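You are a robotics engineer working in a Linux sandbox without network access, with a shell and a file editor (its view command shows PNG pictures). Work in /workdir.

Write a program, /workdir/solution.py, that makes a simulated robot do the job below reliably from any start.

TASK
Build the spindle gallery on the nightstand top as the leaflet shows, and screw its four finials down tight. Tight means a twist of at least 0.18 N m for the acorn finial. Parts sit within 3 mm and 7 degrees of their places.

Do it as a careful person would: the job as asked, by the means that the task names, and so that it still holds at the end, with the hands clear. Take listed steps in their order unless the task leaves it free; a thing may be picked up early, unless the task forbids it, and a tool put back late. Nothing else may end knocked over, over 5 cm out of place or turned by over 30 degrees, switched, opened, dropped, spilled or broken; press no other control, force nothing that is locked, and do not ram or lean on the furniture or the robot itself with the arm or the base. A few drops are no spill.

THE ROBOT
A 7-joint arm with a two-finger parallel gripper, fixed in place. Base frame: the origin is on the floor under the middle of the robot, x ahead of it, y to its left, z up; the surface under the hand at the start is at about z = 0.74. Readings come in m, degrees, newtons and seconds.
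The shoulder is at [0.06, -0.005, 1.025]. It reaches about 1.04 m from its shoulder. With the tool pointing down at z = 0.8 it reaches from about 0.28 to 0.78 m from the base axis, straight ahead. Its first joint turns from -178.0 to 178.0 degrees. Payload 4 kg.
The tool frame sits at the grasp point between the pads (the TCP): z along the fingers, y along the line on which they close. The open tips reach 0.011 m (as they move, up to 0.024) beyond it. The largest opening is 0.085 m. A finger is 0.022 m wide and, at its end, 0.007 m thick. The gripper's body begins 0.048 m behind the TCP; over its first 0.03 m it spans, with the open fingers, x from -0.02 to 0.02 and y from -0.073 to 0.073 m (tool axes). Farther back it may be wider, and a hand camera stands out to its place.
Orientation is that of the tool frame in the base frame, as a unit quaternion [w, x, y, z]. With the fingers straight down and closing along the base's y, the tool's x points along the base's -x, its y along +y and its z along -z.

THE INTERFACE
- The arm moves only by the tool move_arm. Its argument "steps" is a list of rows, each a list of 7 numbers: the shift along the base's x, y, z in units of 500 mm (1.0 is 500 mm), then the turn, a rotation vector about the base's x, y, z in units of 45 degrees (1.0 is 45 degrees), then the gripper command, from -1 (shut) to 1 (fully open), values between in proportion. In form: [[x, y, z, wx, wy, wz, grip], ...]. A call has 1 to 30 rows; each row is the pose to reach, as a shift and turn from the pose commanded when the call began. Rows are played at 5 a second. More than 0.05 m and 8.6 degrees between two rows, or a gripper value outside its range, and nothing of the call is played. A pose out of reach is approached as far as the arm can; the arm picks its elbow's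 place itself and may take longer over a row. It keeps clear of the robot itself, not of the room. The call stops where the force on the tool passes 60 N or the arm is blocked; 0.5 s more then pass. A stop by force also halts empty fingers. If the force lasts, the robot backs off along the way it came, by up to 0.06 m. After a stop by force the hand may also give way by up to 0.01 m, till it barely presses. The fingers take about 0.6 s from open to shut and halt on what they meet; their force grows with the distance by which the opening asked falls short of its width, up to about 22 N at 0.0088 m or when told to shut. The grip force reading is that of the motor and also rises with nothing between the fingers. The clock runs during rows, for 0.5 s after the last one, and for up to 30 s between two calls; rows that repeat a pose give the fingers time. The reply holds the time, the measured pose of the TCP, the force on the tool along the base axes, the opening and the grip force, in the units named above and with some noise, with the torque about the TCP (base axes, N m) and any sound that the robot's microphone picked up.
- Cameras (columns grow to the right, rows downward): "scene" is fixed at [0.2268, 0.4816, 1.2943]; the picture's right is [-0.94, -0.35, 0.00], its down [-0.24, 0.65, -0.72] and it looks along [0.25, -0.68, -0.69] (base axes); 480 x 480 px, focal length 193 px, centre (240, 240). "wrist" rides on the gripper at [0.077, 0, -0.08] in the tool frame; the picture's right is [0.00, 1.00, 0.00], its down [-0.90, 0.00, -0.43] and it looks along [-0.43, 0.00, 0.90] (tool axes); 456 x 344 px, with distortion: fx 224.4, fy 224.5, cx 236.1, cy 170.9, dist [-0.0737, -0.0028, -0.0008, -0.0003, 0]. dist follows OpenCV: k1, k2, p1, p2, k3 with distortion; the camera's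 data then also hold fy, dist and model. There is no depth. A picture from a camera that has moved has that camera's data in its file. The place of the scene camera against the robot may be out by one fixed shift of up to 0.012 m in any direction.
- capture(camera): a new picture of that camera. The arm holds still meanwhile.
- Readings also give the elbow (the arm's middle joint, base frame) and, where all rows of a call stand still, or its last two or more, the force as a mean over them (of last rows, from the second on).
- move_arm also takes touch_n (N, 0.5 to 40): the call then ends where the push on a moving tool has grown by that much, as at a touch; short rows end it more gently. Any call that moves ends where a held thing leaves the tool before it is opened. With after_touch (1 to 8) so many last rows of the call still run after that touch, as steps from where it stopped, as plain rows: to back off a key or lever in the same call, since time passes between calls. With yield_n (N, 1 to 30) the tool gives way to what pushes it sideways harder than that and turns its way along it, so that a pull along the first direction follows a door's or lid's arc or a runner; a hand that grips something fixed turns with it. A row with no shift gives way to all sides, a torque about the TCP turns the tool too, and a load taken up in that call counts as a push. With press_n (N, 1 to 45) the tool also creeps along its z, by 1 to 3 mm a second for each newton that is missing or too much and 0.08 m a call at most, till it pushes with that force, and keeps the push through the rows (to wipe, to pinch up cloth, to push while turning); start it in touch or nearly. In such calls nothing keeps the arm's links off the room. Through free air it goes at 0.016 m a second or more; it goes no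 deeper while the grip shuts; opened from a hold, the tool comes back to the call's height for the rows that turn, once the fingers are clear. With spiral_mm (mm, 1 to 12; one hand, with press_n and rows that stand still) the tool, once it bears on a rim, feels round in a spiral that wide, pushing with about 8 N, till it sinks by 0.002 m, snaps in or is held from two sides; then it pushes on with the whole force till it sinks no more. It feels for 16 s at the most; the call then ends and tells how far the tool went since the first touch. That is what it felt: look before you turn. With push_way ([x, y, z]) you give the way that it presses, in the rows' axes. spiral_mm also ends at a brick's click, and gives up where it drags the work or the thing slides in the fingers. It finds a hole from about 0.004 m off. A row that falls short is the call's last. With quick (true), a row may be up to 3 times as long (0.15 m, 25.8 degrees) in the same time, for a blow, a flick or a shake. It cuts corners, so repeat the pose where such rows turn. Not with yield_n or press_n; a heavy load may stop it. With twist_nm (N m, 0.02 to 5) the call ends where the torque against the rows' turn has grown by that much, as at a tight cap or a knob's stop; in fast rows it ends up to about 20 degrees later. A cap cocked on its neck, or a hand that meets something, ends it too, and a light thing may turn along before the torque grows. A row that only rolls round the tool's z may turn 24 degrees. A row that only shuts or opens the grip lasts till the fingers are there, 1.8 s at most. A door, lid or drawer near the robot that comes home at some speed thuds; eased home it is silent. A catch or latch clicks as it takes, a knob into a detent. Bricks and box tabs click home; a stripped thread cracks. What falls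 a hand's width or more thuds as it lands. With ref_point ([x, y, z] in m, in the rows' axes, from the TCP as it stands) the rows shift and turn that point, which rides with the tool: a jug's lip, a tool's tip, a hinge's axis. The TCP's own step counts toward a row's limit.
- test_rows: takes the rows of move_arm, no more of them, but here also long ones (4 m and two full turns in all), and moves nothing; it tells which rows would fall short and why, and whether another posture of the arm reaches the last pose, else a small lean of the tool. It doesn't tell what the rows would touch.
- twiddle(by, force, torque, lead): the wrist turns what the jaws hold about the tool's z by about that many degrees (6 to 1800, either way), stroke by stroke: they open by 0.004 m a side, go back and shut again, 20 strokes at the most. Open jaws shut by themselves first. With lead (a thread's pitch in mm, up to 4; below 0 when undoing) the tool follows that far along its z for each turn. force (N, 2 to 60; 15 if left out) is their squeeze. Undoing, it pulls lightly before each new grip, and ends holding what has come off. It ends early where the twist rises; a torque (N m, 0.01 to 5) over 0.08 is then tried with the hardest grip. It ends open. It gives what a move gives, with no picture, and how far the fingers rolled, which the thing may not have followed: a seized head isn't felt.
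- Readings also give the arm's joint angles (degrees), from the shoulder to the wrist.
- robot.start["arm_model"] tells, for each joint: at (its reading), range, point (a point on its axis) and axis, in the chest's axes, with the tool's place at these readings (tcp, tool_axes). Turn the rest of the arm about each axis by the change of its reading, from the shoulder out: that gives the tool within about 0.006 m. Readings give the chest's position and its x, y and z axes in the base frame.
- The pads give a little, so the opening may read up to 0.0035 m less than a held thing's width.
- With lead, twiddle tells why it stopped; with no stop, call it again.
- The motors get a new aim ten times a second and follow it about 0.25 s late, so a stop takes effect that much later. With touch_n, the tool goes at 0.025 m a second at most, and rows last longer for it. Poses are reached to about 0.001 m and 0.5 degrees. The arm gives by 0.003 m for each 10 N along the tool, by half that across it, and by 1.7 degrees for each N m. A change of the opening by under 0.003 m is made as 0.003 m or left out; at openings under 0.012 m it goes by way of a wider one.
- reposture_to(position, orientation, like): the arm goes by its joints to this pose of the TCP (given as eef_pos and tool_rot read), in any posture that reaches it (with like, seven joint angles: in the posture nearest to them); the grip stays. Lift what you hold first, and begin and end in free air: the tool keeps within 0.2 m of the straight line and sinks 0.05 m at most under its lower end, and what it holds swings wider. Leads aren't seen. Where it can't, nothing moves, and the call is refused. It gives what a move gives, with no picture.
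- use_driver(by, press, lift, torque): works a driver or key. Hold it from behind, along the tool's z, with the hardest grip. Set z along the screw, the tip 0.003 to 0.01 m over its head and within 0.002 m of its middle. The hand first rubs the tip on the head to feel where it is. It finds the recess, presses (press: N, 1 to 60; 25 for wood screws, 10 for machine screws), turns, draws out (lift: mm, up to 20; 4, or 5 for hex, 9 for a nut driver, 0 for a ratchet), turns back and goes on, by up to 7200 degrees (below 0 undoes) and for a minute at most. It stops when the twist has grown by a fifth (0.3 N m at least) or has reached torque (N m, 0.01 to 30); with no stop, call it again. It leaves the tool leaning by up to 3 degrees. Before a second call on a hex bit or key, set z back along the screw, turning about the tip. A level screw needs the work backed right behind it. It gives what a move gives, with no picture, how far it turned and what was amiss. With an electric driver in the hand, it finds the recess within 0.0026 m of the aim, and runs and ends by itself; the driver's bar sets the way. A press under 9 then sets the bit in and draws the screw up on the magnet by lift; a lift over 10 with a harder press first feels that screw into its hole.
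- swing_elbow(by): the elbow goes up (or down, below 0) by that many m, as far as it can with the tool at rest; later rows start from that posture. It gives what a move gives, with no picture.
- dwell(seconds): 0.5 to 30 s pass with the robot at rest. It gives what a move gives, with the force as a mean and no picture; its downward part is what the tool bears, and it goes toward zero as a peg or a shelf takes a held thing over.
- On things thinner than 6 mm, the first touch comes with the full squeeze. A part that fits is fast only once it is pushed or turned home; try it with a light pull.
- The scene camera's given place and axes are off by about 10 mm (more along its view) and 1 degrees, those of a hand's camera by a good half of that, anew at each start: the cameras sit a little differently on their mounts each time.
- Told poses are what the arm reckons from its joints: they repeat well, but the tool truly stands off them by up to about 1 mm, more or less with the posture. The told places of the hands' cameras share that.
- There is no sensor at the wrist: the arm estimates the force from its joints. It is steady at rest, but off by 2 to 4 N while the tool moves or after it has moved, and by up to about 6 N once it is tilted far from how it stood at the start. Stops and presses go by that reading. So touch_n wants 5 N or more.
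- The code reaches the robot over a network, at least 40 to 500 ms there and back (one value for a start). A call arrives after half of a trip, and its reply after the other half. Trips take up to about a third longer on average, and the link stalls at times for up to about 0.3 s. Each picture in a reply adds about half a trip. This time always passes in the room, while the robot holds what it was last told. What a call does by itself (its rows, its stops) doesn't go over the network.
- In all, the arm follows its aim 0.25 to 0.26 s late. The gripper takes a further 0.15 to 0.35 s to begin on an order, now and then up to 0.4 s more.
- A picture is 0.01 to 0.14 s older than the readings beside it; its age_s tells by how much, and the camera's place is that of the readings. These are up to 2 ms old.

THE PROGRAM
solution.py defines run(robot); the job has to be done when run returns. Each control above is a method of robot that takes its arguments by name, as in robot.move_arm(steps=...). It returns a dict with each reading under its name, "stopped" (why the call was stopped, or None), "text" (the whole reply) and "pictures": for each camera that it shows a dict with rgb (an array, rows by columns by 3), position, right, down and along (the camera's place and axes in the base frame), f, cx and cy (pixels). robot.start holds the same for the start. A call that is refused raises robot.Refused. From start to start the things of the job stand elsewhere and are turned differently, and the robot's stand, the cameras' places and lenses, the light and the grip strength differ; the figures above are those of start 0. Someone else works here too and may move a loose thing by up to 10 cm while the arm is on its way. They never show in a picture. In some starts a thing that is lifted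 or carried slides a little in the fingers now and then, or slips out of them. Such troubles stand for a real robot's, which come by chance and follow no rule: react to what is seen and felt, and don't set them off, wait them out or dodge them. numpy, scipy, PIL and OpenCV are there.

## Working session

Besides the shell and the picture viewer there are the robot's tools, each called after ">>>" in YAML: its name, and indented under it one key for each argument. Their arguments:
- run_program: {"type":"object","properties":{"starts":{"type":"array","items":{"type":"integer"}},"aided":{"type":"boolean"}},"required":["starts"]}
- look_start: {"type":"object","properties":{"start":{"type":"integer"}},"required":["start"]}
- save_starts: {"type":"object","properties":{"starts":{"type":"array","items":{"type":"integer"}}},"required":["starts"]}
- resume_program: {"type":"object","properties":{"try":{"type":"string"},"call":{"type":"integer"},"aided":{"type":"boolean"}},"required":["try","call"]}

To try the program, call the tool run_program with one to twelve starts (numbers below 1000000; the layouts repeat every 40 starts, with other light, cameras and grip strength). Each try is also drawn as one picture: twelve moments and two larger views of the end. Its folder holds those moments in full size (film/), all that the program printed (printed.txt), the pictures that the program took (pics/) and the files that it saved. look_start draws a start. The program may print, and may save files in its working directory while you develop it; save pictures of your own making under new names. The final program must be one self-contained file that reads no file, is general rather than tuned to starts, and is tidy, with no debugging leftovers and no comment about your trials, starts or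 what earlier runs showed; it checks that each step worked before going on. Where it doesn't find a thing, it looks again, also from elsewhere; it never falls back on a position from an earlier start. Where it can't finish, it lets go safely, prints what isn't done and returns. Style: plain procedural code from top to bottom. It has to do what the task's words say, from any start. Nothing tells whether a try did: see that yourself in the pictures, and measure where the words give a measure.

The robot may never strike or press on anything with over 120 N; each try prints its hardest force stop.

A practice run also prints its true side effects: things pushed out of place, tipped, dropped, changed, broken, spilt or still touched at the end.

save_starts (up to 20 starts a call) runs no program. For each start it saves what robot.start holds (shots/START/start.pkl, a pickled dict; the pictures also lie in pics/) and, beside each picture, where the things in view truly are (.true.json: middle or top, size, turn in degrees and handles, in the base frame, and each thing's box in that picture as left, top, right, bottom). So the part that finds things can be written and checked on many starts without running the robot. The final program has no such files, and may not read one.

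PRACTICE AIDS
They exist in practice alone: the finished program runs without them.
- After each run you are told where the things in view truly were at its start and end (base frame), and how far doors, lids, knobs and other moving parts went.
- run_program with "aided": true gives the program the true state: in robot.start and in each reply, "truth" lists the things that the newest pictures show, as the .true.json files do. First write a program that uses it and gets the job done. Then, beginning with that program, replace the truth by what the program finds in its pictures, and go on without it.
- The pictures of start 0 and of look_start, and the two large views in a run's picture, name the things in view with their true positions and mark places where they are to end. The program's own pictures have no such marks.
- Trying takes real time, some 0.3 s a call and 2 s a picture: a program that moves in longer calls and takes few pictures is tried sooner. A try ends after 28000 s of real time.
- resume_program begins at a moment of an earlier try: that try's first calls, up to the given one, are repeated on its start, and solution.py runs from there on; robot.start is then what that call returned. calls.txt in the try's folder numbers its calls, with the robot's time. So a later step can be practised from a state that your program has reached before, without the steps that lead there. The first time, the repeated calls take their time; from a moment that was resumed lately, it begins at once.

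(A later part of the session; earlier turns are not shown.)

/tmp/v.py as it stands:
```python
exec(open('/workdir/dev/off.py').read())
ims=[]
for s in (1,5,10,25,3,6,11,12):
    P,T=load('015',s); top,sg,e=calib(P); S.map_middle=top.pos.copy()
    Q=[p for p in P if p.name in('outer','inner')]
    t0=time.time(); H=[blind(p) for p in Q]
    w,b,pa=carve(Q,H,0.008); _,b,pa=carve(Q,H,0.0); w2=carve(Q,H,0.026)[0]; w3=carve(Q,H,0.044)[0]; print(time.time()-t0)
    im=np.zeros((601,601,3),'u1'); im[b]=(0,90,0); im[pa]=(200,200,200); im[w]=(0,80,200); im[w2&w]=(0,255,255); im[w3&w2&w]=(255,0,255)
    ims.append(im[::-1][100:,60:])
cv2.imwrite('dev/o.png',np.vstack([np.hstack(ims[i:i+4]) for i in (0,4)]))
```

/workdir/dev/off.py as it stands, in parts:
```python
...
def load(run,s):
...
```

View /workdir/dev/o.png

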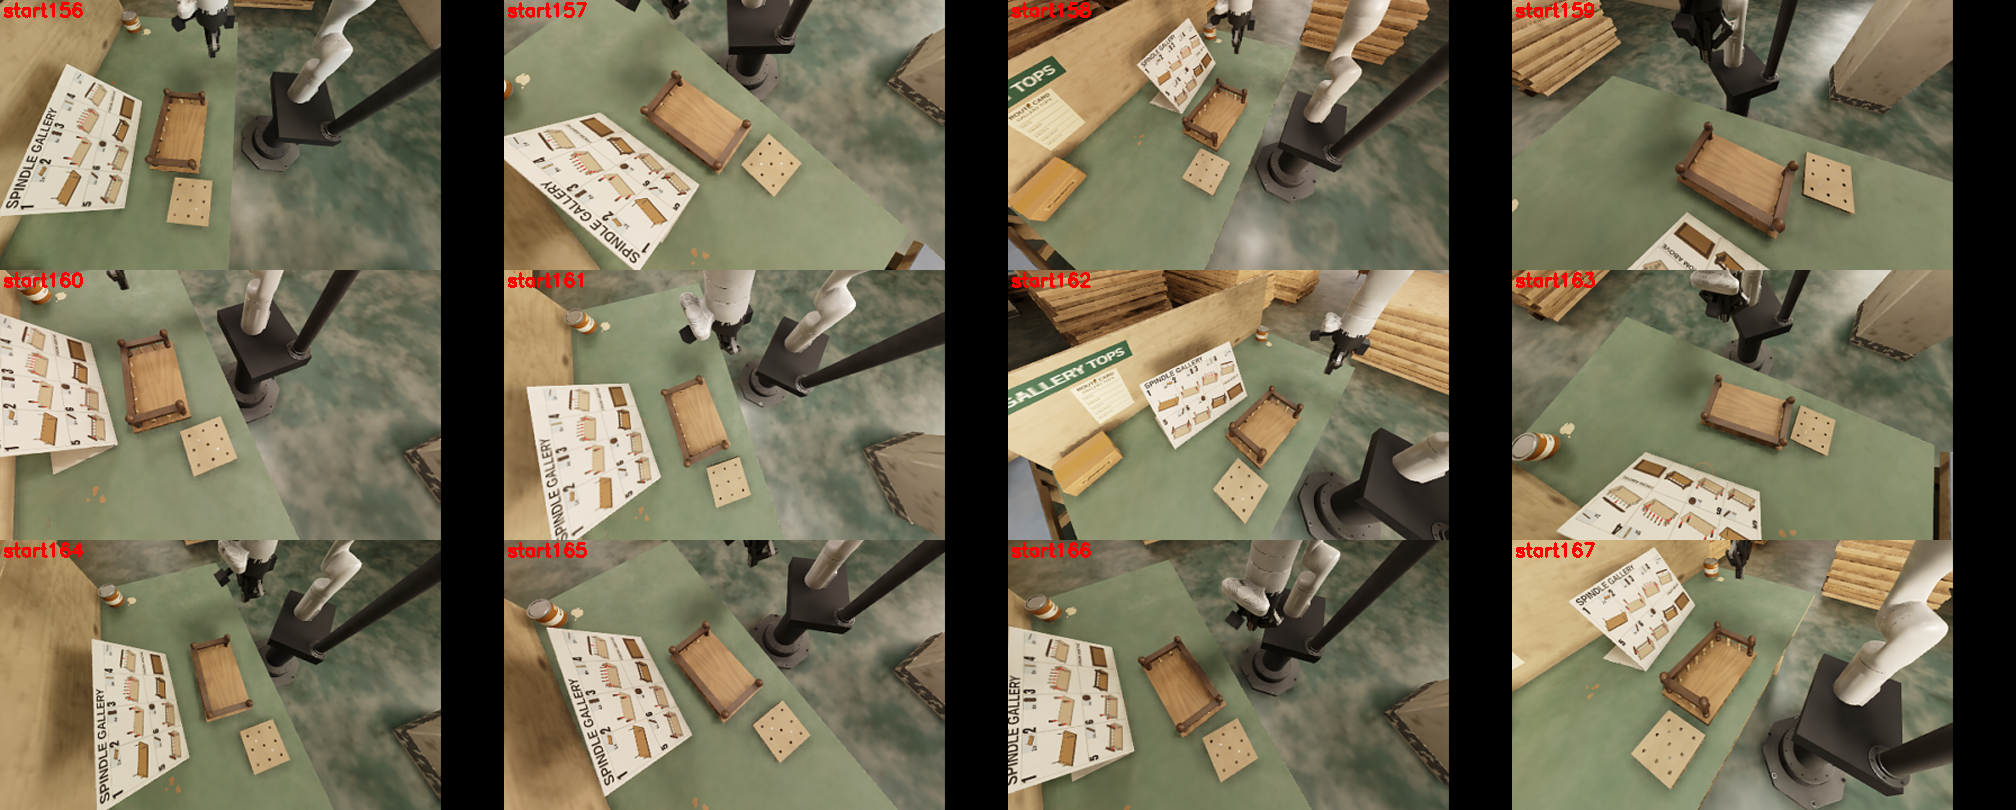

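View /workdir/runs/071_start161/film.png

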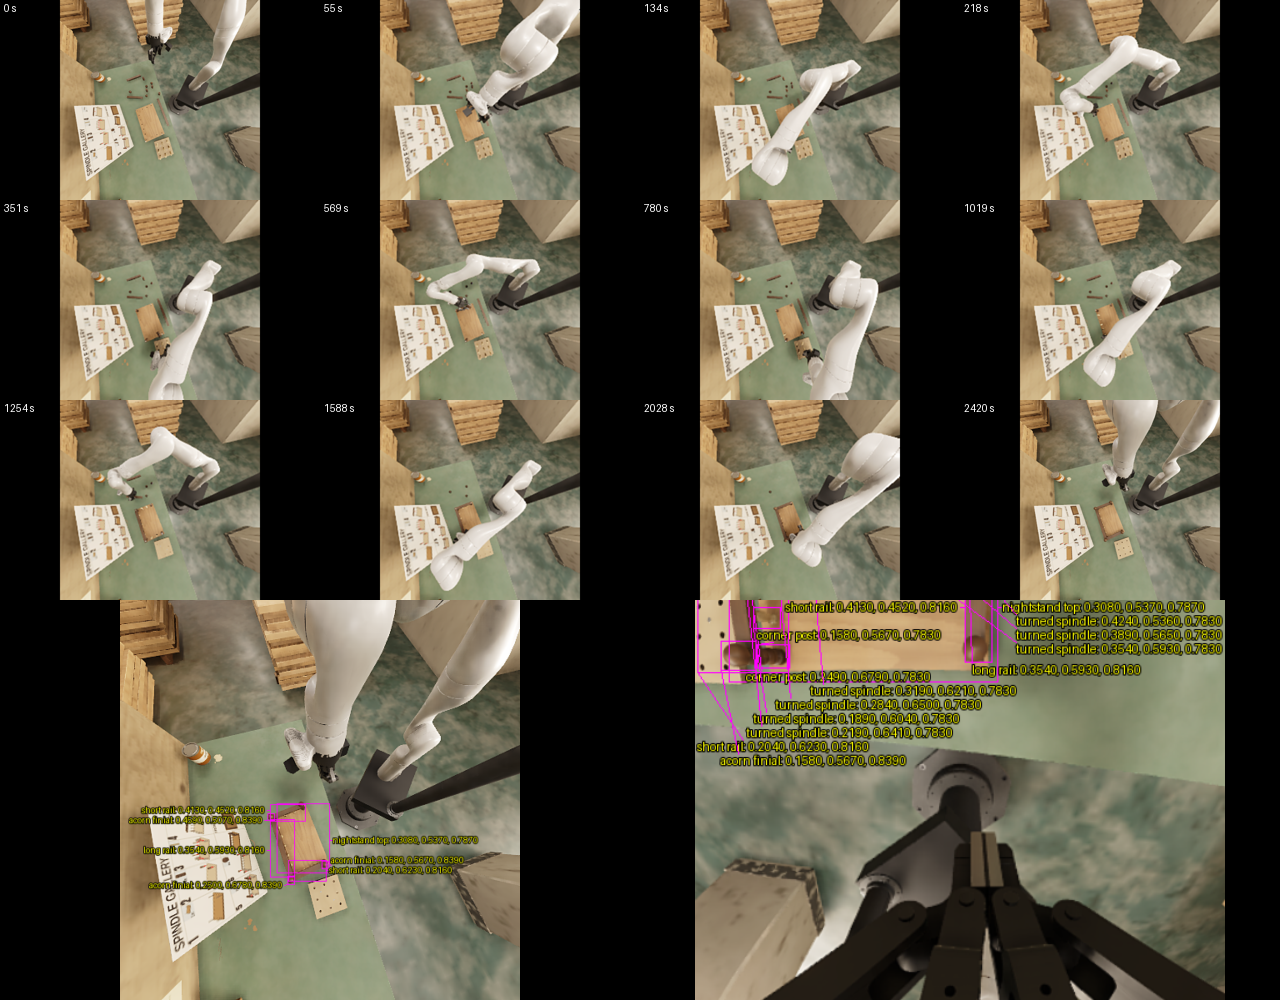

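View /workdir/runs/071_start165/film.png

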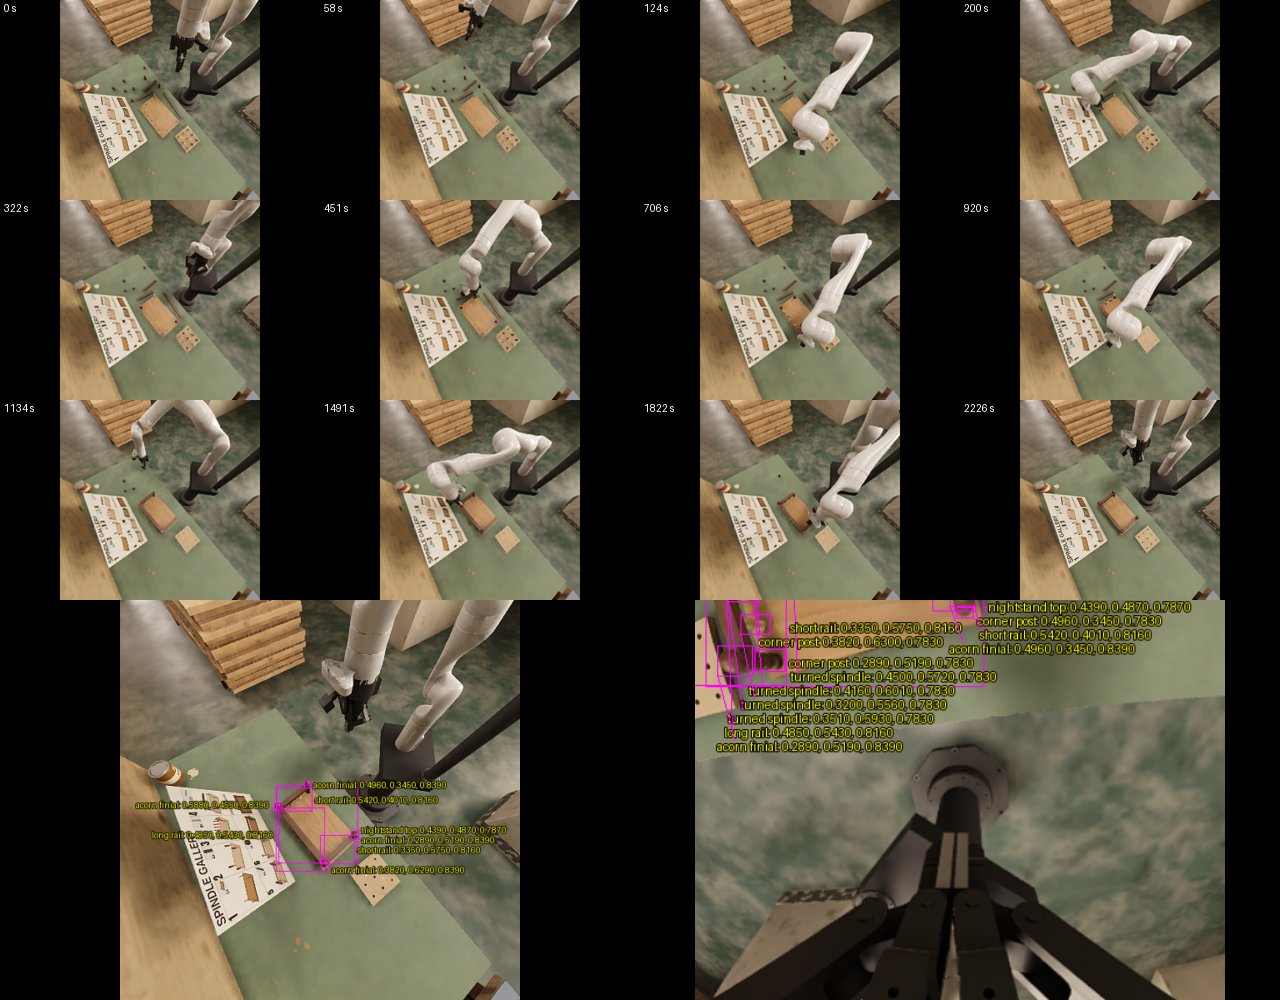

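```bash
cd /workdir && ls runs/071_start165/pics | wc -l; ls runs/071_start165/pics | head -5; python3 - <<'E'
import json,glob,re
import numpy as np
for f in sorted(glob.glob('runs/071_start165/pics/*wrist*.json')):
    j=json.load(open(f))
    print(f.split('/')[-1][:3], np.round(j['position'],2).tolist(), end=' | ')
E
cat dev/v.py
```

```text
256
000_scene.json
000_scene.png
000_wrist.json
000_wrist.png
004_wrist.json
000 [0.28, 0.29, 1.19] | 004 [0.55, 0.18, 1.18] | 006 [0.4, 0.48, 1.01] | 009 [0.48, 0.49, 0.99] | 011 [0.42, 0.44, 0.99] | 015 [0.47, 0.56, 0.99] | 018 [0.39, 0.56, 0.99] | 020 [0.37, 0.48, 0.99] | 023 [0.43, 0.51, 1.02] | 026 [-0.07, 0.53, 1.18] | 028 [0.16, 0.53, 1.18] | 031 [0.38, 0.44, 1.18] | 033 [0.53, 0.26, 1.18] | 036 [0.6, 0.04, 1.18] | 038 [0.57, -0.19, 1.18] | 041 [0.46, -0.12, 1.14] | 043 [0.46, 0.14, 1.14] | 046 [0.31, 0.34, 1.14] | 048 [0.07, 0.42, 1.14] | 051 [0.52, 0.28, 0.95] | 057 [0.52, 0.28, 0.87] | 062 [0.37, 0.68, 1.0] | 081 [0.69, 0.2, 0.94] | 087 [0.69, 0.2, 0.86] | 092 [0.6, 0.48, 0.97] | 109 [0.73, 0.46, 0.95] | 117 [0.73, 0.45, 0.88] | 123 [0.25, 0.54, 1.0] | 141 [0.88, 0.34, 0.97] | 147 [0.88, 0.34, 0.89] | 152 [0.49, 0.34, 1.02] | 154 [0.49, 0.35, 1.02] | 157 [-0.07, 0.53, 1.18] | 159 [0.16, 0.53, 1.18] | 162 [0.38, 0.44, 1.18] | 164 [0.53, 0.26, 1.18] | 166 [0.6, 0.04, 1.18] | 168 [0.57, -0.19, 1.18] | 170 [0.46, -0.11, 1.14] | 172 [0.46, 0.14, 1.14] | 175 [0.31, 0.34, 1.14] | 177 [0.07, 0.42, 1.14] | 180 [0.49, 0.34, 1.02] | 182 [0.49, 0.35, 1.02] | 186 [-0.07, 0.53, 1.18] | 188 [0.16, 0.53, 1.18] | 190 [0.38, 0.44, 1.18] | 192 [0.53, 0.26, 1.18] | 194 [0.6, 0.04, 1.18] | 196 [0.57, -0.19, 1.18] | 199 [0.46, -0.11, 1.14] | 201 [0.46, 0.14, 1.14] | 203 [0.31, 0.34, 1.14] | 205 [0.07, 0.42, 1.14] | 213 [0.71, 0.26, 0.94] |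 218 [0.71, 0.26, 0.87] | 223 [0.49, 0.34, 0.99] | 244 [0.19, 0.66, 0.96] | 249 [0.19, 0.66, 0.89] | 253 [0.39, 0.7, 0.92] | 266 [0.16, 0.69, 0.96] | 272 [0.16, 0.69, 0.88] | 276 [0.45, 0.67, 0.92] | 289 [0.22, 0.69, 0.96] | 297 [0.22, 0.69, 0.89] | 301 [0.55, 0.59, 0.92] | 314 [0.13, 0.72, 0.96] | 319 [0.13, 0.72, 0.89] | 324 [0.58, 0.55, 0.92] | 337 [0.19, 0.72, 0.96] | 345 [0.19, 0.72, 0.89] | 349 [0.62, 0.5, 0.92] | 362 [0.26, 0.72, 0.96] | 370 [0.26, 0.72, 0.88] | 374 [0.37, 0.68, 0.92] | 390 [0.16, 0.76, 0.96] | 398 [0.16, 0.76, 0.89] | 403 [0.34, 0.65, 0.92] | 417 [0.22, 0.76, 0.96] | 423 [0.22, 0.76, 0.89] | 427 [0.61, 0.49, 0.92] | 439 [0.2, 0.77, 0.97] | 450 [0.2, 0.77, 0.9] | 454 [0.56, 0.44, 0.93] | 467 [0.23, 0.5, 0.92] | 472 [0.23, 0.5, 0.85] | 476 [0.34, 0.64, 0.97] | 496 [0.44, 0.34, 0.91] | 498 [0.6, 0.31, 0.92] | 505 [0.6, 0.31, 0.85] | 509 [0.4, 0.65, 0.97] | 529 [0.68, 0.24, 0.91] | 531 [0.64, 0.41, 0.92] | 538 [0.64, 0.41, 0.85] | 543 [0.57, 0.5, 0.97] | 569 [-0.05, 0.53, 1.18] | 571 [0.18, 0.53, 1.18] | 573 [0.39, 0.43, 1.18] | 575 [0.54, 0.25, 1.18] | 577 [0.6, 0.02, 1.18] | 579 [0.56, -0.21, 1.18] | 581 [0.46, -0.13, 1.14] | 583 [0.46, 0.12, 1.14] | 585 [0.32, 0.33, 1.14] | 587 [0.08, 0.42, 1.14] | 590 [0.73, 0.06, 0.92] | 599 [0.73, 0.05, 0.85] | 603 [0.38, 0.66, 0.97] | 639 [0.77, 0.34, 0.92] | 650 [0.76, 0.34, 0.85] | 654 [0.61, 0.46, 0.97] | 676 [0.81, 0.37, 0.94] | 681 [0.81, 0.36, 0.87] | 690 [0.86, 0.26, 0.94] | 696 [0.86, 0.25, 0.87] | 706 [0.68, 0.19, 0.94] | 709 [0.62, 0.33, 0.94] | 711 [0.68, 0.28, 0.95] | 713 [0.71, 0.28, 0.92] | 724 [0.71, 0.28, 0.85] | 729 [0.26, 0.52, 0.97] | 750 [0.71, 0.09, 0.94] | 753 [0.67, 0.23, 0.94] | 755 [0.72, 0.17, 0.95] | 757 [0.75, 0.17, 0.92] | 762 [0.75, 0.17, 0.85] | 766 [0.5, 0.32, 0.97] | exec(open('/workdir/dev/off.py').read())
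# v.py scale ncols run:i,j ...
ims=[]
for a in sys.argv[3:]:
    run,idx=a.split(':')
    for i in idx.split(','):
        p=get(run,int(i)); ims.append(draw(p,(),float(sys.argv[1]),0.7,f'{run}:{i}'))
sheet(ims,int(sys.argv[2]))
```

```bash
cd /workdir && python3 - <<'E'
import cv2,numpy as np
ims=[]
for i in (147,152,154,180,182,223):
    im=cv2.imread(f'runs/071_start165/pics/{i:03d}_wrist.png'); im=cv2.resize(im,None,fx=1.4,fy=1.4,interpolation=cv2.INTER_CUBIC)
    cv2.putText(im,str(i),(3,18),0,0.7,(0,0,255),2); ims.append(im)
cv2.imwrite('dev/o.png',np.vstack([np.hstack(ims[:3]),np.hstack(ims[3:])]))
E
cat dev/off.py
```

```text
import pickle,glob,sys,time
for f in sorted(glob.glob('/workdir/src/[1-4]*.py')): exec(compile(open(f).read(),f,'exec'))
np.set_printoptions(precision=2,suppress=True,linewidth=220)
def load(run,s):
    L=pickle.load(open(f'/workdir/runs/{run}_start{s}/log.pkl','rb'))
    P=[]
    for l in L:
        if 'dist' in l[1]:
            p=picture(l[1],l[2]['opening']); p.name=l[0]; p.truth=l[3]; P.append(p)
    T={(t['name'],tuple(t['centre'])):t for l in L for t in l[3] or []}
    S.top=S.rack=S.leaflet=S.held=None; S.loose,S.built=[],[]; S.upper,S.fore,S.hand,S.reach=0.4208,0.3145,0.3095,0.7273; S.mount=np.zeros(6); S.bench=0.74; S.shoulder=np.array([0.06,0,1.025])
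    return P,list(T.values())
def calib(P):
    top=next(t for t in (spot_top(p) for p in P if p.name=='outer') if t is not None)
    sg=[]
    for p in P:
        if p.name=='cal':
            seen=sight_holes(p,top)
            if seen: sg.append((p,seen)); e=adjust_mount(sg,top)
    learn_bench_tint([p for p,_ in sg],top)
    return top,sg,e
def log(*a): pass
_C={}
def pics_of(run):
    if run not in _C: _C[run]=pickle.load(open(glob.glob(f'/workdir/runs/{run}/pics.pkl')[0],'rb'))
    return _C[run]
def get(run,i,state=None):
    import copy
    L=pics_of(run); e=L[i]; raw=dict(e['raw']); raw['rgb']=cv2.imdecode(raw['png'],1)
    S.clutter=np.zeros((601,601),"u1"); S.margin=0.0005; S.dropped=[]; S.blocks=[]; vars(S).update(copy.deepcopy(L[i if state is None else state]["state"])); S.built=[q if hasattr(q,'xy') else STEPS[n] for n,q in enumerate(S.built)]; p=picture(raw,e['opening']); p.truth=e['truth']; return p
def draw(p,things=(),sc=2,gam=0.8,label=''):
    im=cv2.resize((255*(p.rgb[...,::-1]/255)**gam).astype('u1'),None,fx=sc,fy=sc,interpolation=cv2.INTER_CUBIC)
    for t in things:
        for u in project(p,outline(p,cloud(t))[0]): cv2.circle(im,tuple(int(round(v)) for v in np.clip((u+0.5)*sc-0.5,-9,9999)),1,(255,0,255),-1)
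    cv2.putText(im,label,(3,14),0,0.5,(0,0,255),1)
    return im
def sheet(ims,nc,out='/workdir/dev/o.png'):
    H=max(i.shape[0] for i in ims);W=max(i.shape[1] for i in ims)
    ims=[cv2.copyMakeBorder(i,0,H-i.shape[0],0,W-i.shape[1],0) for i in ims]
    while len(ims)%nc: ims.append(ims[0]*0)
    cv2.imwrite(out,np.vstack([np.hstack(ims[i:i+nc]) for i in range(0,len(ims),nc)]))
```

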